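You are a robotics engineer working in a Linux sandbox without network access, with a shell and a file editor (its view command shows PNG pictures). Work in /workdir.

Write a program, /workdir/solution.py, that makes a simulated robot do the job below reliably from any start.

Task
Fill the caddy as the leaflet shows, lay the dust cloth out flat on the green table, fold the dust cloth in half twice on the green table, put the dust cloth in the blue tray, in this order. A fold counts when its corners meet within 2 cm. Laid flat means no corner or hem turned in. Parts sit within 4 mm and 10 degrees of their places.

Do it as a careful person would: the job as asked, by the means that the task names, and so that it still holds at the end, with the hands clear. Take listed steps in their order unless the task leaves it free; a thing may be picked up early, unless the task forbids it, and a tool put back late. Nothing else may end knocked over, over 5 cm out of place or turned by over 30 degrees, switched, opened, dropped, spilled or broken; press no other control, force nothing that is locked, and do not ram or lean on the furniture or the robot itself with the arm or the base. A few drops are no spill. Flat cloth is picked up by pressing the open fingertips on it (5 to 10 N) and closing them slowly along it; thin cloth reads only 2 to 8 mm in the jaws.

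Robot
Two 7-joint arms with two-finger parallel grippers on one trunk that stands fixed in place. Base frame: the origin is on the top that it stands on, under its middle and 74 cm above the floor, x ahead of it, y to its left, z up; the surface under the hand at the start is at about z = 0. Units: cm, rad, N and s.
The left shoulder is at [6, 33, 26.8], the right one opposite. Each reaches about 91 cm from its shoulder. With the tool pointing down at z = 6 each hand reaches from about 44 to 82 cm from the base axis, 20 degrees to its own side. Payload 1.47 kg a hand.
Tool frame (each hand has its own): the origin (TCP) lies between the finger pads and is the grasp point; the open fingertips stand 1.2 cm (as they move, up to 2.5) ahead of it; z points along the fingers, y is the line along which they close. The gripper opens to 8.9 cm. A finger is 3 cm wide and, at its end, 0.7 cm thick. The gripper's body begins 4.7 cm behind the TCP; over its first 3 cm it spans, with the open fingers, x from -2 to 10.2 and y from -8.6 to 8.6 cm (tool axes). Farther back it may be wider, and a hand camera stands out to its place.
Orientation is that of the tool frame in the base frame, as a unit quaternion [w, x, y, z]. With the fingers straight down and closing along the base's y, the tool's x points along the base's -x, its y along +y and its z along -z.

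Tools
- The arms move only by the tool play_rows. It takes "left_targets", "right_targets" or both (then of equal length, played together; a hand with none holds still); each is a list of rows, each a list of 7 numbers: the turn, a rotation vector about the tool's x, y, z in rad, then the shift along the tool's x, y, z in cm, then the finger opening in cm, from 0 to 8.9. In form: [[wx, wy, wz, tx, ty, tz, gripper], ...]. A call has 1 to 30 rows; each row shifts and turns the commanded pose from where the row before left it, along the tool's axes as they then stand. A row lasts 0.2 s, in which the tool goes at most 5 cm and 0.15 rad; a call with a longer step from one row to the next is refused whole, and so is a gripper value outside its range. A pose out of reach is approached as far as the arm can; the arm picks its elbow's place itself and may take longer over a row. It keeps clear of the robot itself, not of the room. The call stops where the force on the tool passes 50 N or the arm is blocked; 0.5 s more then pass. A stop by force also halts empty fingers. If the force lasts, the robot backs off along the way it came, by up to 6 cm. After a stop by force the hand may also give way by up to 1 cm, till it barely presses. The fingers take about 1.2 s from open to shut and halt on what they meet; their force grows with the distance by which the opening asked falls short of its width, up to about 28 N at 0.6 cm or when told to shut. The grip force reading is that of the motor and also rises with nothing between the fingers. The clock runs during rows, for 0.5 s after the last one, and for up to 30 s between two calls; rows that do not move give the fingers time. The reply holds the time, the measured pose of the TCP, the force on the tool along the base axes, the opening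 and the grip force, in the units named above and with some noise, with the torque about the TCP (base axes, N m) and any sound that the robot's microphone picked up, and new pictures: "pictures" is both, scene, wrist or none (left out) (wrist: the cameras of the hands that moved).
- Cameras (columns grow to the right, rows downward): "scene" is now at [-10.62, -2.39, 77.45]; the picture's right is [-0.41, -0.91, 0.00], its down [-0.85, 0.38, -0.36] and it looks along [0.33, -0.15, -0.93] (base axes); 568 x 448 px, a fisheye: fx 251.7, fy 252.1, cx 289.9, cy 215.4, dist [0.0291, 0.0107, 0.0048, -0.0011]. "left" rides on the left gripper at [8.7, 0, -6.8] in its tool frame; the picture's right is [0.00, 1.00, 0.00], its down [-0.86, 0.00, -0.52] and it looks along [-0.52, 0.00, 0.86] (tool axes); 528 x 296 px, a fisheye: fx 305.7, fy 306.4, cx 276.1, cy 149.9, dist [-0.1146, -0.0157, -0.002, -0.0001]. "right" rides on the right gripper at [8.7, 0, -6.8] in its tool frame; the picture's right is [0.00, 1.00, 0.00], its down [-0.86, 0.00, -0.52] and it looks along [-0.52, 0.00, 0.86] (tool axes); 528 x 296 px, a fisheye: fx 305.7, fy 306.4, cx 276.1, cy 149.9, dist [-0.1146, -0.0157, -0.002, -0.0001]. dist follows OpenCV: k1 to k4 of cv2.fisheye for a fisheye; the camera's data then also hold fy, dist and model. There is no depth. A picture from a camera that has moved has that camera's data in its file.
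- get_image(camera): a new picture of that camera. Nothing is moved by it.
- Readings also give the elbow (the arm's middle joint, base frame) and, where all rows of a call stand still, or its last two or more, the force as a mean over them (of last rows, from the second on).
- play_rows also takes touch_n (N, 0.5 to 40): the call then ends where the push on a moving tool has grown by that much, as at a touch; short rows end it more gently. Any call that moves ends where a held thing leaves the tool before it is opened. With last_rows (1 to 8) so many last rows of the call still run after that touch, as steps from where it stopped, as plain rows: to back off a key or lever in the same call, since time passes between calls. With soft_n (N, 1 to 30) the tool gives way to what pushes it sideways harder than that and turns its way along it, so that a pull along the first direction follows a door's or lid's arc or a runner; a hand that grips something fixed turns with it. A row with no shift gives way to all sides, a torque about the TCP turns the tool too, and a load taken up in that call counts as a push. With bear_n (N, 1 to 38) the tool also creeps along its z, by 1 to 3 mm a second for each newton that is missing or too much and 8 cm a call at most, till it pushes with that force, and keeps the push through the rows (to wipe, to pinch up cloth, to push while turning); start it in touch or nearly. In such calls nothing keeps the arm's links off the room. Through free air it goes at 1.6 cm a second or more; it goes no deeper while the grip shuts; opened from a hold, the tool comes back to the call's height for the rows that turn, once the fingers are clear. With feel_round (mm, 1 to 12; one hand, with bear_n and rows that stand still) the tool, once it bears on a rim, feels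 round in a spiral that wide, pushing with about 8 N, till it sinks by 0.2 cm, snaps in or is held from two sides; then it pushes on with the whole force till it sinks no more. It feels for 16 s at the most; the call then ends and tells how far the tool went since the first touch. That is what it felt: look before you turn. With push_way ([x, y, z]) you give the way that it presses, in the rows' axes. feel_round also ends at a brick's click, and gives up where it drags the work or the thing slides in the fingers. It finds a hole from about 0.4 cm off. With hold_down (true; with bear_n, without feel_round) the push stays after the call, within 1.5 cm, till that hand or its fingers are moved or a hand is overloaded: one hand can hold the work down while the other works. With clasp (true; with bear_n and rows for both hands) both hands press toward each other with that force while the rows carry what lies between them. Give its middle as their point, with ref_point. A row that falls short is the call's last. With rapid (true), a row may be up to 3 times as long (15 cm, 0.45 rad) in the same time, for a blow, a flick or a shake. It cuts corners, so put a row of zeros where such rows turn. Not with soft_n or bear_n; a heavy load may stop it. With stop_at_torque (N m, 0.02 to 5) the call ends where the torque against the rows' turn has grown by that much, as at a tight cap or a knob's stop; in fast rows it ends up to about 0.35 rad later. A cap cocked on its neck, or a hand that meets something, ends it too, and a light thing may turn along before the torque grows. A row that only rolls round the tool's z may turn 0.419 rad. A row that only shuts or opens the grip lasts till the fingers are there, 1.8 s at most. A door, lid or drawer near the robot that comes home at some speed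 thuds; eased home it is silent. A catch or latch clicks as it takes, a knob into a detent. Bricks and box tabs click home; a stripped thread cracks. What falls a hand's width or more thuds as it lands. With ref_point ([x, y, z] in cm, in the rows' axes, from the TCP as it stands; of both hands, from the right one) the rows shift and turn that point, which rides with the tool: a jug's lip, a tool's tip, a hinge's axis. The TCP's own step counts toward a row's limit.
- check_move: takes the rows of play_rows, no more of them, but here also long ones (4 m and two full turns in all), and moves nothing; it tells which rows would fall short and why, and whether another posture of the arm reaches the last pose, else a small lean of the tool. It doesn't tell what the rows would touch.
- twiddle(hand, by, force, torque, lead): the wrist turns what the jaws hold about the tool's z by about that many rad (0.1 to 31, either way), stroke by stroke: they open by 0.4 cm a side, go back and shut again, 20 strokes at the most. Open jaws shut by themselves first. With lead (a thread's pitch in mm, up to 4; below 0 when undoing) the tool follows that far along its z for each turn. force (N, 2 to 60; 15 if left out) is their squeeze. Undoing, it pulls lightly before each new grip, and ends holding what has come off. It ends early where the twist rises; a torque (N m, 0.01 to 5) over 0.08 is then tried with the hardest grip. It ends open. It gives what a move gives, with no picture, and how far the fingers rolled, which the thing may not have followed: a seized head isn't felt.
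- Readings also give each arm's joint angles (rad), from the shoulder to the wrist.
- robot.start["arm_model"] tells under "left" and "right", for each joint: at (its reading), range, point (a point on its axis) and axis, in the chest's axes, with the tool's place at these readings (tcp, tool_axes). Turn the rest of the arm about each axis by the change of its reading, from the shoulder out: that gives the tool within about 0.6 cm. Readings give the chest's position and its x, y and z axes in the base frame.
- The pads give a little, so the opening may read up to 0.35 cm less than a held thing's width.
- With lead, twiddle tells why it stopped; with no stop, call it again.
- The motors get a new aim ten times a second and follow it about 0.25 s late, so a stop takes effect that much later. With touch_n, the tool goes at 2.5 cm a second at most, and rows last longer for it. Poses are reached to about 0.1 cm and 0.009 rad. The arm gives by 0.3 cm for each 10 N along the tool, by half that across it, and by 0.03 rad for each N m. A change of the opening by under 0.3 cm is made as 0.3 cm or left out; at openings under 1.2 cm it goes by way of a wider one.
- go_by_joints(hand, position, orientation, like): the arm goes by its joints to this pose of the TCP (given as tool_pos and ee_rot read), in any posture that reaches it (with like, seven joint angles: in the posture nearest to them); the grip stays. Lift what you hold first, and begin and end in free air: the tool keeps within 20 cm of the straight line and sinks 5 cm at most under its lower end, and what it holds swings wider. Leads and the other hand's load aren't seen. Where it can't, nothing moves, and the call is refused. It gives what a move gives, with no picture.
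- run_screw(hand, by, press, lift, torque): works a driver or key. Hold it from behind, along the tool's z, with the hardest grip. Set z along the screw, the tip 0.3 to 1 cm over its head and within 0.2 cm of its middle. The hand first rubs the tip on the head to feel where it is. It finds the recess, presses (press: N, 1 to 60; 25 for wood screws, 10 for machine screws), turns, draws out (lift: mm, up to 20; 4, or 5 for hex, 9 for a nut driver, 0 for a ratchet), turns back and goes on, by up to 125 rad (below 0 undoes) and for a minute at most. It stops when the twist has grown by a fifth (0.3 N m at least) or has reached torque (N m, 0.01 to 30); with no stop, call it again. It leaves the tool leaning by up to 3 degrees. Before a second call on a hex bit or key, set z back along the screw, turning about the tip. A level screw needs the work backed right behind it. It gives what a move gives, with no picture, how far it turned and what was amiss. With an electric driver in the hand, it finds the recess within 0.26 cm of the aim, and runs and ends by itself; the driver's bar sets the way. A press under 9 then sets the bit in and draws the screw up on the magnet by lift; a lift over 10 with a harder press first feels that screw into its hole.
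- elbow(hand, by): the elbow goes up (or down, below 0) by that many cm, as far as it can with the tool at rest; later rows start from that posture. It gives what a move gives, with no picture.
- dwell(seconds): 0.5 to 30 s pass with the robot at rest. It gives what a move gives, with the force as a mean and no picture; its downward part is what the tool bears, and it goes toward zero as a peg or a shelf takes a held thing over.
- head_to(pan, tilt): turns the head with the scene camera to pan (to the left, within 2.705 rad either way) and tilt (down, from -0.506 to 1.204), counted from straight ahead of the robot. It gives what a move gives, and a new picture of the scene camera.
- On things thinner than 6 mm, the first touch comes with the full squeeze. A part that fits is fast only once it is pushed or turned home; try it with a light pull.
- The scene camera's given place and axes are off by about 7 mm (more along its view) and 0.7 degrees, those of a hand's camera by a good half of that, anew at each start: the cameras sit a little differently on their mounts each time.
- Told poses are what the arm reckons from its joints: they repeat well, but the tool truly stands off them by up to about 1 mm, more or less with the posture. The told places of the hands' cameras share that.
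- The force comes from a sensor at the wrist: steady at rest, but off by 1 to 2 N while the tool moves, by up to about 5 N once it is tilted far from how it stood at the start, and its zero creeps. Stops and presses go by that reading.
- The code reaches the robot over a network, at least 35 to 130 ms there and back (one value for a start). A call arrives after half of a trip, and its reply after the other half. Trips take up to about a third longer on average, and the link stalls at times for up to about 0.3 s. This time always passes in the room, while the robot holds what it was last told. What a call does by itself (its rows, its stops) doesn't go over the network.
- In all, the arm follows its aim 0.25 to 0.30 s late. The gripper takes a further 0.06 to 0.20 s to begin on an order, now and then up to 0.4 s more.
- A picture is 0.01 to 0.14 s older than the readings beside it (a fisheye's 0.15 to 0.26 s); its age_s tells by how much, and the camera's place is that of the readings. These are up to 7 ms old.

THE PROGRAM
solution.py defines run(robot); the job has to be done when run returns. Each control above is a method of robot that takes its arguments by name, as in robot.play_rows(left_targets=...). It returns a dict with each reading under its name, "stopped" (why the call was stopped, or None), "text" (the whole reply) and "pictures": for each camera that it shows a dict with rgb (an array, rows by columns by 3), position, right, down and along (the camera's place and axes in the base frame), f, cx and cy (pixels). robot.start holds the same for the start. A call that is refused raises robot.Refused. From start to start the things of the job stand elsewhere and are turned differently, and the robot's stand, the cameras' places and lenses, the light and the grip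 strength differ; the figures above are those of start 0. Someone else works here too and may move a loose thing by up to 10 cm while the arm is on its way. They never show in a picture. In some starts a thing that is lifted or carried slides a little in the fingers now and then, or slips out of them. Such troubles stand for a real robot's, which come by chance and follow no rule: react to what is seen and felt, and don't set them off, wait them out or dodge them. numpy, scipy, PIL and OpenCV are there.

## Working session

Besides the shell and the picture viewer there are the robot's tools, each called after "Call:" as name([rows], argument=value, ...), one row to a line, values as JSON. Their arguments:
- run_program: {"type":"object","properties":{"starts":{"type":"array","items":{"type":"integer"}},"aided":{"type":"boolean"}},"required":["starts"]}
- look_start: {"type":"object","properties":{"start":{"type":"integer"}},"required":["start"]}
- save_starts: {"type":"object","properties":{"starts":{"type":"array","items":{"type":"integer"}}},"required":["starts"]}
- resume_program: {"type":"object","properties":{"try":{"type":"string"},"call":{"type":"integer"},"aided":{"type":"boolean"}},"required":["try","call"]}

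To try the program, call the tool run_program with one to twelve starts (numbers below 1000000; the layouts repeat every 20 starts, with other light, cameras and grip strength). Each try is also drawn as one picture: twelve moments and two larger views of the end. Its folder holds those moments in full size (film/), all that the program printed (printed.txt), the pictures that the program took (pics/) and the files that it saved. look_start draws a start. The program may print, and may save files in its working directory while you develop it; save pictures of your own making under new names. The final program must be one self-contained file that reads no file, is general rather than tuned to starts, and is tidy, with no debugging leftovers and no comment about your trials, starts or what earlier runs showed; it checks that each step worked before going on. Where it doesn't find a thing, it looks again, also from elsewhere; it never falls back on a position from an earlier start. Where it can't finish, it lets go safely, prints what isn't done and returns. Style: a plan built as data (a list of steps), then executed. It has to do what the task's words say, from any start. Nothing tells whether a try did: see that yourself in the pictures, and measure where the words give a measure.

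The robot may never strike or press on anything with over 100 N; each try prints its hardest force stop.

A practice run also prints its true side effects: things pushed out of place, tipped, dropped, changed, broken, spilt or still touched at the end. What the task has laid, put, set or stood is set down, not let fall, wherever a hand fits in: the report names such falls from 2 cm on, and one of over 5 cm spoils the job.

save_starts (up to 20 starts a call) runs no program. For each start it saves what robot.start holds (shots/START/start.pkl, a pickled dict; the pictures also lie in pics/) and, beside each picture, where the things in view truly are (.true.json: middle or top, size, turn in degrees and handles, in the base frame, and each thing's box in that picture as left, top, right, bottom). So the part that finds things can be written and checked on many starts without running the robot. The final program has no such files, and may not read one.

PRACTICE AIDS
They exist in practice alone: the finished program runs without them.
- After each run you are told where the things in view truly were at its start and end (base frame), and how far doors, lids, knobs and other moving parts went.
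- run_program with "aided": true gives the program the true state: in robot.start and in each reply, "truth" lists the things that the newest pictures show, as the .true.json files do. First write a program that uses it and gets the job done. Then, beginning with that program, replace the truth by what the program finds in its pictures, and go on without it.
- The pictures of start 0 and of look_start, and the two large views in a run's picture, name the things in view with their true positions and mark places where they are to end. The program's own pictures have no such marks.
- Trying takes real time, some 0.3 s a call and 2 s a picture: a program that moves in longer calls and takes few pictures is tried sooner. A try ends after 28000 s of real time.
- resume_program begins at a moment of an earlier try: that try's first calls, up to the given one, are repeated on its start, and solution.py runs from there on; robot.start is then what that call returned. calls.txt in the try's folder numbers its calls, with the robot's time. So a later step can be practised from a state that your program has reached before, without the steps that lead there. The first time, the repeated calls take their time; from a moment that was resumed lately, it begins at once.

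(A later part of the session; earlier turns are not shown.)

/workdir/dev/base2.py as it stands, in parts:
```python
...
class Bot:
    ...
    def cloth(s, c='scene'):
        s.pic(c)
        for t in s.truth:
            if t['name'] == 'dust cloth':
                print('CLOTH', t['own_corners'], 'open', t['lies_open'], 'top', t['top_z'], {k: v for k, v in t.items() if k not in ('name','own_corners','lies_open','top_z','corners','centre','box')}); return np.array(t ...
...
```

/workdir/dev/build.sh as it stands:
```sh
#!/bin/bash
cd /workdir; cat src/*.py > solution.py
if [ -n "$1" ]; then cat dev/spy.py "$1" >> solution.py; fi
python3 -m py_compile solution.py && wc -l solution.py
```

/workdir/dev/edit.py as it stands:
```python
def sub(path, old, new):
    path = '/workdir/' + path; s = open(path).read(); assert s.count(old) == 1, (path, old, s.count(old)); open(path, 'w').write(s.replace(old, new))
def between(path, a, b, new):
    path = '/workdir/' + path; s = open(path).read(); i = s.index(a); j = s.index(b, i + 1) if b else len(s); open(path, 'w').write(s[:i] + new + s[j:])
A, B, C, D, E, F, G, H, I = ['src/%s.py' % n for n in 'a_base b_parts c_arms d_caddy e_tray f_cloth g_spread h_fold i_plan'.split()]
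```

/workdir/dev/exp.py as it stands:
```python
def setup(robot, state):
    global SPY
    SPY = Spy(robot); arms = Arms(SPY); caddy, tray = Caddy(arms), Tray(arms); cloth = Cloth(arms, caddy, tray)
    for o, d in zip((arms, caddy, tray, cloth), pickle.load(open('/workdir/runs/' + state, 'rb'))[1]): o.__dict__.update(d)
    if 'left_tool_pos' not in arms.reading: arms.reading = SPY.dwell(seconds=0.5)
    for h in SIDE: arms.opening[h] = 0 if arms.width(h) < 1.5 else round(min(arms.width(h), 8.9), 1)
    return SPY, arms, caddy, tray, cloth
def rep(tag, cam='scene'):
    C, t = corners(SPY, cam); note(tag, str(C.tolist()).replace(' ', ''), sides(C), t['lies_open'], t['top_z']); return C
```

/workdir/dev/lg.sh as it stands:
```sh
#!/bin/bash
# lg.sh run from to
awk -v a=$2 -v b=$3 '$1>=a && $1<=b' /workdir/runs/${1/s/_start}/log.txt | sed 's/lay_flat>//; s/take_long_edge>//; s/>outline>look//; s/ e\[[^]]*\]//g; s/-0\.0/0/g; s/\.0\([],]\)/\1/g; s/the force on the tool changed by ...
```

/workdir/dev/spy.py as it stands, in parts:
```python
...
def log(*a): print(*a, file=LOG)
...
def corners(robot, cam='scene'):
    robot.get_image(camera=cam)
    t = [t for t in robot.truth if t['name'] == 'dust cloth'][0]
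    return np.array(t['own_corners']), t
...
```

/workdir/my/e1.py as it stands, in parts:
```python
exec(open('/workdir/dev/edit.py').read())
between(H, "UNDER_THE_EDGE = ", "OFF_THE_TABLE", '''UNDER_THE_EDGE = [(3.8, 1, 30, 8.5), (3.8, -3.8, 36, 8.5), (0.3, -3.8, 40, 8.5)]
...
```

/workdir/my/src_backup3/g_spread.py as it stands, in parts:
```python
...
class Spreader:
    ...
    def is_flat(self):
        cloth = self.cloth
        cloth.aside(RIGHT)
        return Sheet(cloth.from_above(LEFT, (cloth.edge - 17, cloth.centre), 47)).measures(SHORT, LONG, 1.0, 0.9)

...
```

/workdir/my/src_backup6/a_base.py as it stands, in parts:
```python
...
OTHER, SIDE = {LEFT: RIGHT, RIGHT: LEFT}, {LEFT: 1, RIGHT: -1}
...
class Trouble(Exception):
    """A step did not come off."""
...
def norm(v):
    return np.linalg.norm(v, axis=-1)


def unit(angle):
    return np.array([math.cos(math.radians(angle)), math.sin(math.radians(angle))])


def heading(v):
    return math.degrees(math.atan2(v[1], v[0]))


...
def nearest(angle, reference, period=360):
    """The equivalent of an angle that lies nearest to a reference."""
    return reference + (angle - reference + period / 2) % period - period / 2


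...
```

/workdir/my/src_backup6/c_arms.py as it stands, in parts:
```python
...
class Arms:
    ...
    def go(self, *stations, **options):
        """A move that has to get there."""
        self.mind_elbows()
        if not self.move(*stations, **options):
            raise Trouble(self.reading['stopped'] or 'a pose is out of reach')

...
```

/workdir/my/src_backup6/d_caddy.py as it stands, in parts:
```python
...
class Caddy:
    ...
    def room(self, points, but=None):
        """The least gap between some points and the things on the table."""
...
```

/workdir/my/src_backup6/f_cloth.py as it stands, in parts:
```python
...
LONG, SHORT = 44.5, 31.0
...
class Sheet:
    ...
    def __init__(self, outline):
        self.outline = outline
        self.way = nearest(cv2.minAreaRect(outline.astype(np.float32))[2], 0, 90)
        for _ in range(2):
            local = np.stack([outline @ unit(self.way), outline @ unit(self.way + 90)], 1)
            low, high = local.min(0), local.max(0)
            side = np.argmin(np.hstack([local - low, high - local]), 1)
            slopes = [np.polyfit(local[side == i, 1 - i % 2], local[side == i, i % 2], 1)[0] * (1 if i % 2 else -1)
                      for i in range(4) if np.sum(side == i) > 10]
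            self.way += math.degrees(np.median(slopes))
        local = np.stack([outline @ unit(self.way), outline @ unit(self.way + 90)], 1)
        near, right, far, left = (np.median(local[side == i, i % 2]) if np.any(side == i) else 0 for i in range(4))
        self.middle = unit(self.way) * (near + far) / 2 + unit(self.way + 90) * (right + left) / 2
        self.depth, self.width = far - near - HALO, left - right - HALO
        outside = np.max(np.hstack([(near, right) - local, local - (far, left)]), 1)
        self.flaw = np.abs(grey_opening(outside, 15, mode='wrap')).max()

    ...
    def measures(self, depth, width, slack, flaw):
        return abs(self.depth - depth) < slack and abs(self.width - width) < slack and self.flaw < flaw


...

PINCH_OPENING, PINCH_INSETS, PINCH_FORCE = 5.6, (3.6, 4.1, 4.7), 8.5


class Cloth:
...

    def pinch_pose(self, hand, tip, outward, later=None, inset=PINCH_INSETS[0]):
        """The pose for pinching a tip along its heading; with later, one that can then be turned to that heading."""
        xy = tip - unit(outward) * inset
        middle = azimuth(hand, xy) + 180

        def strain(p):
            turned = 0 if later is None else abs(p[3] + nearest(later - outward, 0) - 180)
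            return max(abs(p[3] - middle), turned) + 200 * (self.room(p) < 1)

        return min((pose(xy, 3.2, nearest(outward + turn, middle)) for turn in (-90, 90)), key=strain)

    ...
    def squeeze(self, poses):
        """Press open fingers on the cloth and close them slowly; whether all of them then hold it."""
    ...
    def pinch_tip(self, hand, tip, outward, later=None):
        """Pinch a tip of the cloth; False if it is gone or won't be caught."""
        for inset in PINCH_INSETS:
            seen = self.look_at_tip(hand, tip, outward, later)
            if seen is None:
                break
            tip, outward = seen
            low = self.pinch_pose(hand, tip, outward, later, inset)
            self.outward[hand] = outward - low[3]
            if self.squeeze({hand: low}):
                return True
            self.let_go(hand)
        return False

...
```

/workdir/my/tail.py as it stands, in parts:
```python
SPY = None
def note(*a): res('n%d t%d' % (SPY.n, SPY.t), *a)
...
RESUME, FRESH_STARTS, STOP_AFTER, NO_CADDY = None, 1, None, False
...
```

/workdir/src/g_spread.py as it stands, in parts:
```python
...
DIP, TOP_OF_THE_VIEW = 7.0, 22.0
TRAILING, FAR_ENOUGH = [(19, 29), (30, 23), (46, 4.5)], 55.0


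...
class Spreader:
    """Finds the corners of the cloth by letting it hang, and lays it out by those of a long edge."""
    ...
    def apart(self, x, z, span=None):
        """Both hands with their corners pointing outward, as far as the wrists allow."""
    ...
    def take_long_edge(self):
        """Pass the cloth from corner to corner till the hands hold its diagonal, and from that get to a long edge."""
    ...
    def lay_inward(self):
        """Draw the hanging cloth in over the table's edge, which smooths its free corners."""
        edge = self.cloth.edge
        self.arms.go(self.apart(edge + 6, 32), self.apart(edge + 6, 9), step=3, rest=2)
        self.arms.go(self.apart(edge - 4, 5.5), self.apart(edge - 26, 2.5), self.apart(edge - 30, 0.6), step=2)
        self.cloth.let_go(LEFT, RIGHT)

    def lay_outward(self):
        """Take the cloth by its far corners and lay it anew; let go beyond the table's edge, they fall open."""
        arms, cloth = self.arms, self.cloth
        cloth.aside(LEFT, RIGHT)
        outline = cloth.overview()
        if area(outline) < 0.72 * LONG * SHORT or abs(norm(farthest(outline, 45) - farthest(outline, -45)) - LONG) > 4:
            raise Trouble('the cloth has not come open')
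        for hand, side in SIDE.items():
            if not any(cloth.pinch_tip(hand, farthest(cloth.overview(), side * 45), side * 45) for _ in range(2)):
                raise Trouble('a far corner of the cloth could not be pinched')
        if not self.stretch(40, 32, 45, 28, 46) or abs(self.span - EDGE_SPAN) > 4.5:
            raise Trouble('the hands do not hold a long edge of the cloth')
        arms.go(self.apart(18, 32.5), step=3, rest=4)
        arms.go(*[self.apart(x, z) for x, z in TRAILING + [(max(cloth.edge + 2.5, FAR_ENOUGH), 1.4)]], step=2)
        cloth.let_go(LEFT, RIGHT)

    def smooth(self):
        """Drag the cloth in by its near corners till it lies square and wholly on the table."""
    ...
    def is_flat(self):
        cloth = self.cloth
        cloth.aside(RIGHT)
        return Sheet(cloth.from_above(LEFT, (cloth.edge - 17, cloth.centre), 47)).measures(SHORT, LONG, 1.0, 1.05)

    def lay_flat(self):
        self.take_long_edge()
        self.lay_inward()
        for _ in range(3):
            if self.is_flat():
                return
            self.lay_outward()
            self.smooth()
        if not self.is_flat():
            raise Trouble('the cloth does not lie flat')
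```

```bash
cd /workdir && dev/lg.sh 065s104 231 284 170 | grep -E "squeeze|PIC" | awk 'NR%1==0' | grep -E "PIC (left|right)|w0\.[0-9]|w0 " | sed 's/attempt>lay_outward>//'; echo; dev/lg.sh 065s86 331 378 170 | grep -E "PIC (left|right)|squeeze.*w0" | sed 's/attempt>lay_outward>//';  dev/lg.sh 065s86 496 577 170 | grep -E "PIC (left|right)|squeeze.*w0|stretch" | sed 's/attempt>lay_outward>//'
```

```text
231 attempt>is_flat>from_above>cells>look PIC left [[50,-32.4,0.1],[23,-27.8,0.1],[20.5,13.6,0.5],[51.5,13.1,0.1]] 0.97 2.5
237 pinch_tip>look_at_tip>cells>look PIC left [[50,-32.4,0.1],[23,-27.8,0.1],[20.5,13.6,0.5],[51.5,13.1,0.1]] 0.97 2.5
240 pinch_tip>squeeze t471 l[48.9,10.3,2.6,133.9,0.6,-0.3] F[-0.1,-0.5,6] w0.28 
243 pinch_tip>look_at_tip>cells>look PIC right [[50.9,-31.2,0.1],[22.2,-27.2,0.1],[22.3,15.3,0.1],[49.7,11,0]] 0.96 2.0
246 pinch_tip>squeeze t482 r[48.7,-28.4,2.6,221,0.1,0.1] F[0.2,0.4,5.7] w0.16 
250 pinch_tip>look_at_tip>cells>look PIC right [[51.6,-30.8,0.1],[22.8,-27.5,0.1],[22.4,15.1,0.1],[49.7,11,0]] 0.96 2.0
253 pinch_tip>squeeze t500 r[48.8,-27.9,2.6,227.6,0.2,-0.2] F[0.4,0,6.3] w0.0 
257 pinch_tip>look_at_tip>cells>look PIC right [[52.3,-30.9,0.1],[24.1,-28.1,0.1],[22.3,14.2,0.1],[49.7,11,0]] 0.96 2.0
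260 pinch_tip>squeeze t516 r[49.1,-27.4,2.6,224.4,0.4,0] F[0.1,0,6.4] w0.0 
265 pinch_tip>look_at_tip>cells>look PIC right [[52.1,-30.9,0.1],[24.5,-28.3,0.1],[22.3,14.1,0.1],[49.7,11,0]] 0.95 2.0
268 pinch_tip>squeeze t533 r[49.9,-27.9,2.6,220.5,0.7,0.5] F[0.5,0.4,6.3] w0.0 
272 pinch_tip>look_at_tip>cells>look PIC right [[52.5,-30.9,0.1],[24.6,-28.4,0.1],[22.3,14,0.1],[49.7,11,0]] 0.94 2.0
275 pinch_tip>squeeze t546 r[50,-27.5,2.6,221.6,0.4,0] F[0,-0.2,5.4] w0.0 
279 pinch_tip>look_at_tip>cells>look PIC right [[53,-30.6,0.1],[24.7,-28.4,0.1],[22.3,14,0.1],[49.7,11,0]] 0.95 2.0
282 pinch_tip>squeeze t558 r[50.1,-27,2.6,222.5,0.4,-0.1] F[0.1,0.1,6] w0.16 

331 attempt>is_flat>from_above>cells>look PIC left [[46.1,12.5,0.8],[15,13.3,0.4],[15,-30.1,0.1],[45.1,-32.4,0.3]] 0.99 1.3
337 pinch_tip>look_at_tip>cells>look PIC left [[46.1,12.5,0.8],[15,13.3,0.4],[15,-30.1,0.1],[45.1,-32.4,0.3]] 0.99 1.3
340 pinch_tip>squeeze t682 l[43.6,9.9,2.6,135.8,0,-0.4] F[0.8,-0.1,6.9] w0.0 
344 pinch_tip>look_at_tip>cells>look PIC left [[46.9,12.4,0.9],[16.5,14.3,0.3],[14.9,-29.3,0.1],[45.6,-31.5,0.3]] 0.97 1.3
347 pinch_tip>squeeze t700 l[44,9.4,2.6,137.7,0.1,0] F[0.6,0.1,8] w0.0 
351 pinch_tip>look_at_tip>cells>look PIC left [[47.8,12.7,0.7],[17.4,14.8,0.3],[15.1,-28.5,0.1],[45.7,-31.5,0.3]] 0.97 1.1
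354 pinch_tip>squeeze t718 l[44.3,9.5,2.6,135,0.2,-0.2] F[1.2,-0.3,7.6] w0.0 
359 pinch_tip>look_at_tip>cells>look PIC left [[48.1,12.6,0.6],[17.9,15.2,0.3],[15.1,-28.2,0.1],[45.7,-31.5,0.3]] 0.96 1.1
362 pinch_tip>squeeze t731 l[45.2,10.1,2.6,133.7,0.2,-0.2] F[0.8,-0.2,6.5] w0.0 
366 pinch_tip>look_at_tip>cells>look PIC left [[48.3,12.8,0.4],[18.3,15.4,0.3],[15.1,-28.2,0.1],[45.7,-31.5,0.3]] 0.97 1.1
369 pinch_tip>squeeze t748 l[45.3,9.9,2.6,133.8,0.2,-0.2] F[0.8,-0.2,7.2] w0.16 
373 pinch_tip>look_at_tip>cells>look PIC left [[48.2,13.1,0.3],[19.2,16.1,0.3],[15.2,-27.5,0.1],[45.7,-31.4,0.3]] 0.97 1.7
376 pinch_tip>squeeze t765 l[44.9,9.6,2.6,135.1,0.1,0] F[1.2,0.4,7.4] w0.0 
496 attempt>is_flat>from_above>cells>look PIC left [[47.7,12.3,0.1],[16.9,15,0.1],[15.9,-28.5,0.1],[39.1,-31.4,1.2]] 0.87 2.5
502 pinch_tip>look_at_tip>cells>look PIC left [[47.7,12.3,0.1],[16.9,15,0.1],[15.9,-28.5,0.1],[39.1,-31.4,1.2]] 0.87 2.5
505 pinch_tip>squeeze t1037 l[44.8,9.9,2.6,128.6,0.5,-0.1] F[0.2,0.2,7.2] w0.0 
509 pinch_tip>look_at_tip>cells>look PIC left [[48.4,12.4,0.1],[17.9,15.7,0.1],[16.3,-27.7,0.1],[39.7,-30.9,1.2]] 0.87 2.4
512 pinch_tip>squeeze t1055 l[45,9.7,2.6,126.3,0.3,-0.4] F[0.3,0.1,8.1] w0.0 
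516 pinch_tip>look_at_tip>cells>look PIC left [[48.7,12.8,0.1],[19.3,16.6,0.1],[16.6,-27.1,0.1],[40.2,-30.5,1.2]] 0.88 2.4
519 pinch_tip>squeeze t1072 l[44.8,9.5,2.6,133.2,0.5,-0.1] F[0.6,0,7.9] w0.13 
524 pinch_tip>look_at_tip>cells>look PIC left [[50,10.9,0.1],[20.5,17.7,0.1],[17,-25.9,0.1],[41.3,-29.4,1.2]] 0.88 2.2
527 pinch_tip>squeeze t1089 l[45.4,9.1,2.6,127.9,0.2,0.2] F[0.2,0.4,8] w0.2 
530 pinch_tip>look_at_tip>cells>look PIC right [[48.5,10.9,0.1],[22.1,18.6,0.1],[17,-24.8,0.1],[42,-28.5,1.2]] 0.88 2.5
533 pinch_tip>squeeze t1101 r[40.4,-25.7,2.6,210.6,0.3,0.3] F[-0.9,0.1,5.6] w0.23 
534 stretch t1104 l[39.9,6.8,34.2,134.7,-0.3,0] F[0.3,-0.1,1.4] w0.2 r[39.8,-21.3,34.3,225.2,-0.1,0] F[-0.9,0.5,-1] w0.23 
535 stretch t1107 l[40,11,34.3,134.8,-0.3,-0.2] F[0.3,-1.5,1.5] w0.2 r[39.9,-25.4,34.4,225,-0.3,0] F[-0.6,2.4,-0.9] w0.23  TOUCH 
542 attempt>smooth>from_above>cells>look PIC left [[50.1,15.2,-13.6],[31.9,17.5,0.1],[28.6,-26.8,1.1],[49.2,-27.5,-9.5]] 0.65 1.1
551 attempt>is_flat>from_above>cells>look PIC left [[50.1,14.1,0.1],[18.7,15.7,0.1],[15.7,-29.5,0.1],[46.9,-30,0.9]] 1.0 1.1
552 attempt>tell>corners PIC left [[50.1,14.1,0.1],[18.7,15.7,0.1],[15.7,-29.5,0.1],[46.9,-30,0.9]] 1.0 1.1
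558 attempt>is_flat>from_above>cells>look PIC left [[50.1,14.1,0.1],[18.7,15.7,0.1],[15.7,-29.5,0.1],[46.9,-30.1,1]] 1.0 1.1
559 attempt>tell>corners PIC left [[50.1,14.1,0.1],[18.7,15.7,0.1],[15.7,-29.5,0.1],[46.9,-30.1,1]] 1.0 1.1
565 pinch_tip>look_at_tip>cells>look PIC left [[50.1,14.1,0.1],[18.7,15.7,0.1],[15.7,-29.5,0.1],[46.9,-30.1,1]] 1.0 1.1
568 pinch_tip>squeeze t1187 l[45.6,11.6,2.6,132.4,0.4,-0.2] F[0.6,0.3,8.9] w0.2 
571 pinch_tip>look_at_tip>cells>look PIC right [[48.4,12.7,0.1],[20.4,16.8,0.1],[16.3,-27.9,0.1],[47.2,-29.3,1]] 0.97 1.7
574 pinch_tip>squeeze t1199 r[45.2,-26.7,2.6,221.1,0,-0.1] F[-0.6,0.7,6.2] w0.23 
575 stretch t1202 l[40,6.6,34.1,134.7,-0.4,0.5] F[0.2,-0.4,1.5] w0.16 r[39.8,-21.5,34.2,225,-0.1,-0.1] F[-0.7,0.3,-0.9] w0.23 
576 stretch t1206 l[40,13.4,34.3,135.1,-0.4,-0.1] F[0,-0.4,1.7] w0.0 r[39.9,-28,34.4,225,-0.1,-0.1] F[-0.7,0.6,-1.1] w0.23  the held thing left the to
```

```bash
cd /workdir && cat > my/f9.py <<'E'
import sys, glob, re, numpy as np, collections
np.set_printoptions(precision=1, suppress=True, linewidth=200)
T = collections.defaultdict(list)
for pat in sys.argv[1:]:
  for d in sorted(glob.glob('/workdir/runs/' + pat + '*')):
    C = None; prev = None
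    for l in open(d + '/log.txt'):
        w = l.split()
        if len(w) > 6 and w[2] == 'PIC' and w[4].startswith('[['): C = np.array(eval(w[4])); k = 0
        if len(w) > 5 and 'squeeze' in w[1] and 'lay_outward' in w[1] and C is not None and w[5].startswith('w') and float(w[5][1:]) < 2:
            p = np.array(eval(w[3][1:])); F = eval(w[4][1:])[2]; wd = float(w[5][1:])
            dist = np.linalg.norm(C[:, :2] - p[:2], axis=1); i = dist.argmin()
            if dist[i] > 6: continue
            first = prev != (w[3][0], False); prev = (w[3][0], wd > 0.195)
            T[d[-12:], w[3][0], i].append('%s%.2f(%.0f,%.1f)' % ('' if first else '+', wd, F, dist[i]))
for k in sorted(T, key=lambda k: (k[2], k[0])): print(k[2], k[0].strip('s/'), k[1], ' '.join(T[k]))
E
python3 my/f9.py 05 06
```

```text
0 052_start16 r 0.00(6,3.8) +0.00(6,3.7) +0.32(6,4.0) 0.24(6,3.9) 0.11(6,3.7)
0 053_start21 r 0.23(6,3.6)
0 053_start26 l 0.00(6,3.4) +0.24(6,3.6)
0 065_start86 l 0.00(7,3.6) +0.00(8,4.2) +0.00(8,4.7) +0.00(6,3.8) +0.16(7,4.2) +0.00(7,4.8) +0.00(7,3.8) +0.00(8,4.3) +0.13(8,5.1) +0.20(8,4.9) 0.20(9,5.1)
0 064_start106 l 0.24(7,3.7) 0.24(6,3.7) 0.24(6,3.7)
0 064_start107 r 0.16(7,4.1) +0.76(8,4.5)
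0 065_start104 r 0.16(6,3.6) +0.00(6,4.0) +0.00(6,4.7) +0.00(6,3.7) +0.00(5,4.2) +0.16(6,4.6)
1 052_start14 l 0.25(6,3.7)
1 052_start16 r 0.57(6,3.6)
1 053_start24 r 0.23(6,3.6)
1 053_start25 l 0.32(6,3.8)
1 053_start28 r 0.28(6,3.9) 0.24(6,3.7)
1 053_start36 r 0.24(6,3.5)
1 058_start33 r 0.24(6,3.7) 0.24(6,3.7)
1 058_start40 r 0.27(6,3.9)
1 058_start42 r 0.23(6,3.5)
1 058_start49 r 0.25(6,3.8)
1 058_start76 r 0.23(6,3.8)
1 061_start81 r 0.24(6,3.8)
1 061_start84 r 0.32(6,3.8)
1 061_start87 r 0.36(7,3.8)
1 061_start90 r 0.23(6,3.8)
1 065_start66 r 0.29(6,3.7) 0.29(8,3.7) 0.35(7,3.9) 0.33(8,3.7) 0.33(7,4.0)
1 064_start101 r 0.28(8,3.5)
1 064_start104 r 0.23(7,3.1)
1 064_start106 r 0.24(7,3.8) 0.24(7,3.7) 0.24(7,3.8)
1 064_start107 r 0.24(7,3.5)
1 064_start110 r 0.25(8,3.4)
1 065_start101 r 0.28(7,3.7) 0.84(8,3.8) 0.28(6,3.8) 0.28(8,3.8) 0.28(7,3.9)
1 065_start104 l 0.23(6,3.8) 0.23(7,3.6) 0.23(6,3.6) 0.23(7,3.5) 0.23(6,3.5)
1 065_start106 r 0.24(6,3.9) 0.84(8,3.7) 0.72(7,4.0) 0.33(7,4.0) 0.33(6,3.9)
1 065_start110 r 0.29(7,3.5) 0.25(7,3.6) 0.29(7,3.6) 0.25(8,3.6) 0.25(7,3.3)
1 051_start0 r 0.23(6,4.0)
1 051_start7 r 0.29(7,3.7) 0.24(6,3.6) 0.24(6,3.6)
1 052_start3 r 0.24(6,3.8)
1 052_start9 r 0.27(6,3.8) 0.31(6,3.5)
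2 052_start14 r 0.00(6,3.7) +0.07(7,3.6) +0.25(6,3.9)
2 052_start16 l 0.19(6,3.5)
2 053_start24 l 0.21(6,3.6)
2 053_start25 l 0.32(6,2.4)
2 053_start26 l 0.15(6,3.6) +0.24(6,3.5)
2 053_start28 l 0.24(6,3.8) 0.24(6,3.7)
2 053_start36 l 0.14(6,3.5) +0.24(7,3.7)
2 058_start33 l 0.24(6,3.8) 0.24(6,3.6)
2 058_start40 l 0.23(6,3.9)
2 058_start42 l 0.23(6,3.7)
2 058_start49 l 0.25(6,3.8)
2 058_start76 l 0.16(7,3.5) +0.23(6,3.5)
2 061_start81 l 0.24(6,3.5)
2 061_start84 l 0.24(6,3.7)
2 061_start86 l 0.00(6,3.6) +0.00(4,3.8) +0.00(6,3.9) +0.00(6,3.8) +0.00(6,3.8) +0.04(6,3.9)
2 061_start87 l 0.24(6,3.6)
2 061_start90 l 0.23(6,3.5)
2 065_start66 l 0.24(6,3.8) 0.29(8,3.7) 0.24(7,3.7) 0.29(8,3.7) 0.29(6,3.7)
2 064_start101 l 0.24(7,3.5)
2 064_start104 l 0.21(7,3.6)
2 064_start106 l 0.24(7,3.6) 0.24(6,3.7) 0.24(6,3.7)
2 064_start107 l 0.24(6,3.8)
2 064_start110 l 0.25(8,3.5)
2 065_start101 l 0.24(7,3.6) 0.28(8,3.5) 0.24(6,3.7) 0.28(8,3.5) 0.24(6,3.6)
2 065_start104 r 0.00(6,3.5) +0.23(6,4.4) 0.81(7,3.8) 0.28(6,3.7) 0.32(7,3.8) 0.85(6,3.8)
2 065_start106 l 0.24(6,3.6) 0.27(7,3.7) 0.27(6,3.7) 0.24(6,3.7) 0.24(6,3.7)
2 065_start110 l 0.00(7,3.6) +0.25(6,4.0) 0.25(8,3.6) 0.25(7,3.7) 0.25(8,3.5) 0.29(7,3.6)
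2 051_start0 l 0.23(6,3.8)
2 051_start7 l 0.24(6,3.6) 0.24(6,3.8) 0.24(6,3.7)
2 052_start3 l 0.24(6,3.7)
2 052_start9 l 0.24(7,3.6) 0.54(7,4.2)
3 052_start16 l 0.27(6,3.4) 0.32(6,3.5) 0.32(6,3.4)
3 053_start21 l 0.27(6,3.6)
3 065_start86 r 0.23(6,3.2) 0.23(6,3.3)
3 064_start106 r 0.27(8,3.8) 0.33(8,4.0) 0.27(7,3.8)
3 064_start107 l 0.24(6,3.6)
3 065_start104 l 0.28(6,3.8)
```

```bash
cd /workdir && python3 - <<'E'
exec(open('/workdir/dev/edit.py').read())
sub(G, """        arms.go(*[self.apart(x, z) for x, z in TRAILING + [(max(cloth.edge + 2.5, FAR_ENOUGH), 1.4)]], step=2)
""", """        arms.go(self.apart(19, 29), self.apart(30, 23), self.apart(46, 4.5), self.apart(cloth.edge + 2.5, 1.4), step=2)
""")
sub(G, "TRAILING, FAR_ENOUGH = [(19, 29), (30, 23), (46, 4.5)], 55.0\n", "")
sub(G, "measures(SHORT, LONG, 1.0, 1.05)", "measures(SHORT, LONG, 1.0, 0.9)")
sub(G, """        for _ in range(3):
            if self.is_flat():""", """        for _ in range(2):
            if self.is_flat():""")
sub(F, "PINCH_OPENING, PINCH_INSETS, PINCH_FORCE = 5.6, (3.6, 4.1, 4.7), 8.5\n",
 "PINCH_OPENING, PINCH_FORCE = 5.6, 8.5\nPINCHES = ((3.6, 0), (3.9, 90), (4.9, 45))  # how far behind a tip, and how far askew of its heading\n")
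sub(F, "later=None, inset=PINCH_INSETS[0]):", "later=None, pinch=PINCHES[0]):")
sub(F, '''"""The pose for pinching a tip along its heading; with later, one that can then be turned to that heading."""
        xy = tip - unit(outward) * inset
''', '''"""The pose for pinching a tip; with later, one from which the tip can be turned to that heading."""
        xy, closing = tip - unit(outward) * pinch[0], outward - SIDE[hand] * pinch[1]
''')
sub(F, "nearest(outward + turn, middle)) for turn", "nearest(closing + turn, middle)) for turn")
sub(F, '''        """Pinch a tip of the cloth; False if it is gone or won't be caught."""
        for inset in PINCH_INSETS:''', '''        """Pinch a tip of the cloth, which pleats more readily one way than another; False if it is gone or won't be caught."""
        for pinch in PINCHES:''')
sub(F, '''later, inset)
            self.outward[hand] = outward - low[3]
            if self.squeeze({hand: low}):''', '''later, pinch)
            self.outward[hand] = outward - low[3]
            if self.room(low) > 1 and self.squeeze({hand: low}):''')
E
cat > my/t6.py <<'E'
NO_CADDY = True; FRESH_STARTS = 3
def tell(tag):
    C = corners(SPY, 'left')[0]; m = C.mean(0)
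    D = C[[np.argmax((C - m)[:, :2] @ v) for v in ((1, 1), (1, -1), (-1, 1), (-1, -1))]]
    note('FLAT', tag, 'z', D[:, 2], 'diag FL %.1f FR %.1f far %.1f near %.1f' % tuple(norm(D[i] - D[j]) for i, j in ((0, 3), (1, 2), (0, 1), (2, 3))))
    return D
TODO = [((3.9, 90), (4.9, 45), (3.6, 0)), ((4.9, 45), (3.9, 90), (3.6, 0)), ((3.9, 90), (3.6, 0), (4.9, 45))]
STD = PINCHES
def lay_flat(s):
    global PINCHES
    PINCHES = STD
    s.take_long_edge(); s.lay_inward(); s.is_flat(); tell('inward')
    for _ in range(4):
        PINCHES = TODO[0] if TODO else STD
        s.lay_outward(); s.smooth(); ok = s.is_flat(); tell(PINCHES[0])
        if TODO: TODO.pop(0)
        if ok and not TODO: PINCHES = STD; return
    raise Trouble('not flat')
Spreader.lay_flat = lay_flat
E
cat dev/tail_full.py dev/exp.py my/t6.py > my/tail.py; dev/build.sh my/tail.py
```

```text
1893 solution.py
```

Call:
run_program(starts=[86,104,112,113,115,118], aided=true)

```text
start 86: the program ran to its end; ended at 2032 s after 920 calls; force stops 0; side effects: none; picture: runs/066_start86/film.png
truly, at the start (base frame, cm): touch-up caddy middle [21.1, -56.6, 2.7], turned 92.0 degrees; green paint sample middle [29.3, -76.5, 3.0], turned -38.0 degrees; blue paint sample middle [34.5, -64.3, 3.0], turned -23.0 degrees; yellow paint sample middle [38.5, -74.9, 3.0], turned 95.0 degrees; small tape roll middle [34.3, -44.5, 1.2], turned -70.0 degrees; round sash brush middle [41.0, -58.0, 6.9], turned 90.0 degrees; dust cloth middle [29.9, -31.1, 2.2], its own corners [[35.0, -19.1, 0.1], [25.2, -20.6, 0.1], [21.4, -27.0, 0.1], [31.0, -39.4, 0.1]], 24% lying open; green table top [19.0, -25.0, 0.0], turned 90.0 degrees; blue tray top [26.4, 14.4, 0.4], turned 95.0 degrees;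 leaflet middle [1.4, -72.0, 13.3], turned 93.0 degrees; blue tray middle [26.4, 14.4, 1.8], turned 95.0 degrees
truly, at the end (base frame, cm): touch-up caddy middle [21.1, -56.6, 2.7], turned 92.0 degrees; green paint sample middle [29.3, -76.5, 3.0], turned -38.0 degrees; blue paint sample middle [34.5, -64.3, 3.0], turned -23.0 degrees; yellow paint sample middle [38.5, -74.9, 3.0], turned 95.0 degrees; small tape roll middle [34.3, -44.5, 1.2], turned -70.0 degrees; round sash brush middle [41.0, -58.0, 6.9], turned 90.0 degrees; dust cloth middle [33.4, -15.6, 1.7], its own corners [[35.3, -5.5, 0.5], [35.6, -12.1, 0.1], [37.1, -12.3, 1.3], [32.7, -18.7, 0.1]], 21% lying open; green table top [19.0, -25.0, 0.0], turned 90.0 degrees; blue tray top [26.6, 14.3, 0.4], turned 94.0 degrees; blue tray middle [26.6, 14.3, 1.8], turned 94.0 degrees; leaflet middle [1.4, -72.0, 13.3], turned 93.0 degrees
4 troubles; Not done: lay the cloth flat; fold the cloth in half; fold the cloth in half again; put the cloth in

start 104: the program ran to its end; ended at 1703 s after 805 calls; force stops 0; side effects: none; picture: runs/066_start104/film.png
truly, at the start (base frame, cm): touch-up caddy middle [34.8, -80.1, 2.7], turned 93.0 degrees; green paint sample middle [49.0, -44.6, 3.0], turned 170.0 degrees; blue paint sample middle [53.4, -63.7, 3.0], turned -153.0 degrees; yellow paint sample middle [33.1, -64.0, 3.0], turned 54.0 degrees; small tape roll middle [48.5, -78.6, 1.2], turned 94.0 degrees; round sash brush middle [46.0, -63.0, 6.9], turned 90.0 degrees; dust cloth middle [29.4, -34.5, 2.2], its own corners [[42.1, -25.5, 0.4], [29.1, -21.7, 0.1], [24.6, -26.8, 0.1], [29.5, -45.3, 0.3]], 24% lying open; green table top [24.0, -30.0, 0.0], turned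 90.0 degrees; blue tray top [27.1, 10.3, 0.4], turned 77.0 degrees; leaflet middle [13.8, -77.4, 13.3], turned 95.0 degrees; blue tray middle [27.1, 10.3, 1.8], turned 77.0 degrees
truly, at the end (base frame, cm): touch-up caddy middle [34.8, -80.1, 2.7], turned 93.0 degrees; green paint sample middle [49.0, -44.6, 3.0], turned 170.0 degrees; blue paint sample middle [53.4, -63.7, 3.0], turned -153.0 degrees; yellow paint sample middle [33.1, -64.0, 3.0], turned 54.0 degrees; small tape roll middle [48.5, -78.6, 1.2], turned 94.0 degrees; round sash brush middle [46.0, -63.0, 6.9], turned 90.0 degrees; dust cloth middle [27.1, 12.1, 0.8], its own corners [[15.5, 6.6, 0.7], [15.0, 7.1, 1.1], [14.9, 7.3, 1.4], [14.7, 7.8, 0.5]], 27% lying open; green table top [24.0, -30.0, 0.0], turned 90.0 degrees; blue tray top [27.1, 10.3, 0.4], turned 77.0 degrees; leaflet middle [13.8, -77.4, 13.3], turned 95.0 degrees; blue tray middle [27.1, 10.3, 1.8], turned 77.0 degrees
3 troubles; The job is done.

start 112: the program ran to its end; ended at 811 s after 349 calls; force stops 0; side effects: none; picture: runs/066_start112/film.png
truly, at the start (base frame, cm): touch-up caddy middle [25.5, -52.1, 2.7], turned 90.0 degrees; green paint sample middle [44.8, -38.8, 3.0], turned -87.0 degrees; blue paint sample middle [44.1, -74.1, 3.0], turned -135.0 degrees; yellow paint sample middle [38.1, -64.7, 3.0], turned 148.0 degrees; small tape roll middle [39.0, -47.3, 1.2], turned 69.0 degrees; round sash brush middle [46.0, -53.0, 6.9], turned 90.0 degrees; dust cloth middle [33.6, -20.1, 2.4], its own corners [[36.4, -6.9, 0.4], [27.1, -11.4, 0.1], [20.7, -18.7, 1.2], [35.7, -28.1, 0.1]], 23% lying open; green table top [24.0, -20.0, 0.0], turned 90.0 degrees; blue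 tray top [33.2, 14.7, 0.4], turned 101.0 degrees; leaflet middle [5.1, -69.0, 13.3], turned 90.0 degrees; blue tray middle [33.2, 14.7, 1.8], turned 101.0 degrees
truly, at the end (base frame, cm): touch-up caddy middle [25.5, -52.1, 2.7], turned 90.0 degrees; green paint sample middle [44.8, -38.8, 3.0], turned -87.0 degrees; blue paint sample middle [44.1, -74.1, 3.0], turned -135.0 degrees; yellow paint sample middle [38.1, -64.7, 3.0], turned 148.0 degrees; small tape roll middle [39.0, -47.3, 1.2], turned 69.0 degrees; round sash brush middle [46.0, -53.0, 6.9], turned 90.0 degrees; dust cloth middle [32.7, 16.0, 0.8], its own corners [[23.1, 7.0, 0.5], [23.6, 6.6, 1.1], [24.2, 6.5, 0.7], [23.5, 6.8, 0.6]], 26% lying open; green table top [24.0, -20.0, 0.0], turned 90.0 degrees; blue tray top [33.3, 14.7, 0.4], turned 101.0 degrees; leaflet middle [5.1, -69.0, 13.3], turned 90.0 degrees; blue tray middle [33.3, 14.7, 1.8], turned 101.0 degrees
0 troubles; The job is done.

start 113: the program ran to its end; ended at 952 s after 440 calls; force stops 0; side effects: none; picture: runs/066_start113/film.png
truly, at the start (base frame, cm): touch-up caddy middle [25.3, -74.0, 2.7], turned -98.0 degrees; green paint sample middle [37.0, -52.6, 3.0], turned 24.0 degrees; blue paint sample middle [45.0, -58.3, 3.0], turned -87.0 degrees; yellow paint sample middle [40.8, -44.0, 3.0], turned -90.0 degrees; small tape roll middle [44.8, -69.6, 1.2], turned 114.0 degrees; round sash brush middle [46.0, -53.0, 6.9], turned 90.0 degrees; dust cloth middle [24.0, -17.0, 2.2], its own corners [[30.5, -5.0, 1.2], [19.1, -7.1, 0.1], [16.0, -13.7, 0.1], [23.4, -25.2, 1.9]], 22% lying open; green table top [24.0, -20.0, 0.0], turned 90.0 degrees; blue tray top [27.8, 11.5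, 0.4], turned 79.0 degrees; blue tray middle [27.8, 11.5, 1.8], turned 79.0 degrees; leaflet middle [5.2, -69.0, 13.3], turned 90.0 degrees
truly, at the end (base frame, cm): touch-up caddy middle [25.3, -74.0, 2.7], turned -98.0 degrees; green paint sample middle [37.0, -52.6, 3.0], turned 24.0 degrees; blue paint sample middle [45.0, -58.3, 3.0], turned -87.0 degrees; yellow paint sample middle [40.8, -44.0, 3.0], turned -90.0 degrees; small tape roll middle [44.8, -69.6, 1.2], turned 114.0 degrees; round sash brush middle [46.0, -53.0, 6.9], turned 90.0 degrees; dust cloth middle [27.7, 13.5, 0.8], its own corners [[15.4, 8.6, 0.5], [16.3, 8.2, 2.1], [15.7, 7.8, 0.7], [16.0, 8.3, 0.6]], 27% lying open; green table top [24.0, -20.0, 0.0], turned 90.0 degrees; blue tray top [27.8, 11.7, 0.4], turned 79.0 degrees; leaflet middle [5.2, -69.0, 13.3], turned 90.0 degrees; blue tray middle [27.8, 11.7, 1.8], turned 79.0 degrees
1 troubles; The job is done.

start 115: the program ran to its end; ended at 1509 s after 673 calls; force stops 0; side effects: none; picture: runs/066_start115/film.png
truly, at the start (base frame, cm): touch-up caddy middle [27.5, -84.5, 2.7], turned 175.0 degrees; green paint sample middle [40.2, -69.9, 3.0], turned 32.0 degrees; blue paint sample middle [46.4, -84.4, 3.0], turned -76.0 degrees; yellow paint sample middle [17.3, -51.1, 3.0], turned -22.0 degrees; small tape roll middle [51.0, -76.1, 1.2], turned 91.0 degrees; round sash brush middle [46.0, -63.0, 6.9], turned 90.0 degrees; dust cloth middle [31.4, -25.9, 2.1], its own corners [[36.8, -13.1, 0.2], [24.6, -16.3, 0.1], [19.6, -20.6, 0.1], [31.7, -33.1, 0.1]], 25% lying open; green table top [24.0, -30.0, 0.0], turned 90.0 degrees; blue tray top [25.1, 4.7, 0.4], turned 101.0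 degrees; leaflet middle [5.2, -79.0, 13.3], turned 90.0 degrees; blue tray middle [25.1, 4.7, 1.8], turned 101.0 degrees
truly, at the end (base frame, cm): touch-up caddy middle [27.5, -84.5, 2.7], turned 175.0 degrees; green paint sample middle [40.2, -69.9, 3.0], turned 32.0 degrees; blue paint sample middle [46.4, -84.4, 3.0], turned -76.0 degrees; yellow paint sample middle [17.3, -51.1, 3.0], turned -22.0 degrees; small tape roll middle [51.0, -76.1, 1.2], turned 91.0 degrees; round sash brush middle [46.0, -63.0, 6.9], turned 90.0 degrees; dust cloth middle [24.7, 6.5, 0.9], its own corners [[16.1, -3.4, 0.7], [15.6, -2.4, 1.1], [15.7, -2.3, 1.5], [15.3, -2.3, 0.5]], 26% lying open; green table top [24.0, -30.0, 0.0], turned 90.0 degrees; blue tray top [25.2, 4.9, 0.4], turned 100.0 degrees
3 troubles; The job is done.

start 118: the program ran to its end; ended at 1119 s after 494 calls; force stops 0; side effects: none; picture: runs/066_start118/film.png
truly, at the start (base frame, cm): touch-up caddy middle [23.8, -58.8, 2.7], turned 97.0 degrees; green paint sample middle [35.4, -37.7, 3.0], turned 155.0 degrees; blue paint sample middle [39.3, -62.2, 3.0], turned 19.0 degrees; yellow paint sample middle [45.5, -38.9, 3.0], turned 166.0 degrees; small tape roll middle [36.5, -76.4, 1.2], turned -17.0 degrees; round sash brush middle [46.0, -53.0, 6.9], turned 90.0 degrees; dust cloth middle [33.4, -23.7, 2.6], its own corners [[44.9, -15.6, 1.3], [32.5, -13.4, 0.1], [28.5, -18.8, 0.1], [31.4, -31.4, 1.9]], 22% lying open; green table top [24.0, -20.0, 0.0], turned 90.0 degrees; blue tray top [27.3, 7.3, 0.4], turned 79.0 degrees; leaflet middle [5.1, -69.0, 13.3], turned 90.0 degrees; blue tray middle [27.3, 7.3, 1.8], turned 79.0 degrees
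truly, at the end (base frame, cm): touch-up caddy middle [23.8, -58.8, 2.7], turned 97.0 degrees; green paint sample middle [35.4, -37.7, 3.0], turned 155.0 degrees; blue paint sample middle [39.3, -62.2, 3.0], turned 19.0 degrees; yellow paint sample middle [45.5, -38.9, 3.0], turned 166.0 degrees; small tape roll middle [36.5, -76.4, 1.2], turned -17.0 degrees; round sash brush middle [46.0, -53.0, 6.9], turned 90.0 degrees; dust cloth middle [27.3, 9.3, 0.8], its own corners [[16.0, 3.7, 0.9], [16.0, 3.4, 0.7], [15.3, 3.9, 0.5], [15.8, 3.9, 1.4]], 26% lying open; green table top [24.0, -20.0, 0.0], turned 90.0 degrees; blue tray top [27.3, 7.6, 0.4], turned 79.0 degrees; leaflet middle [5.1, -69.0, 13.3], turned 90.0 degrees
1 troubles; The job is done.
```

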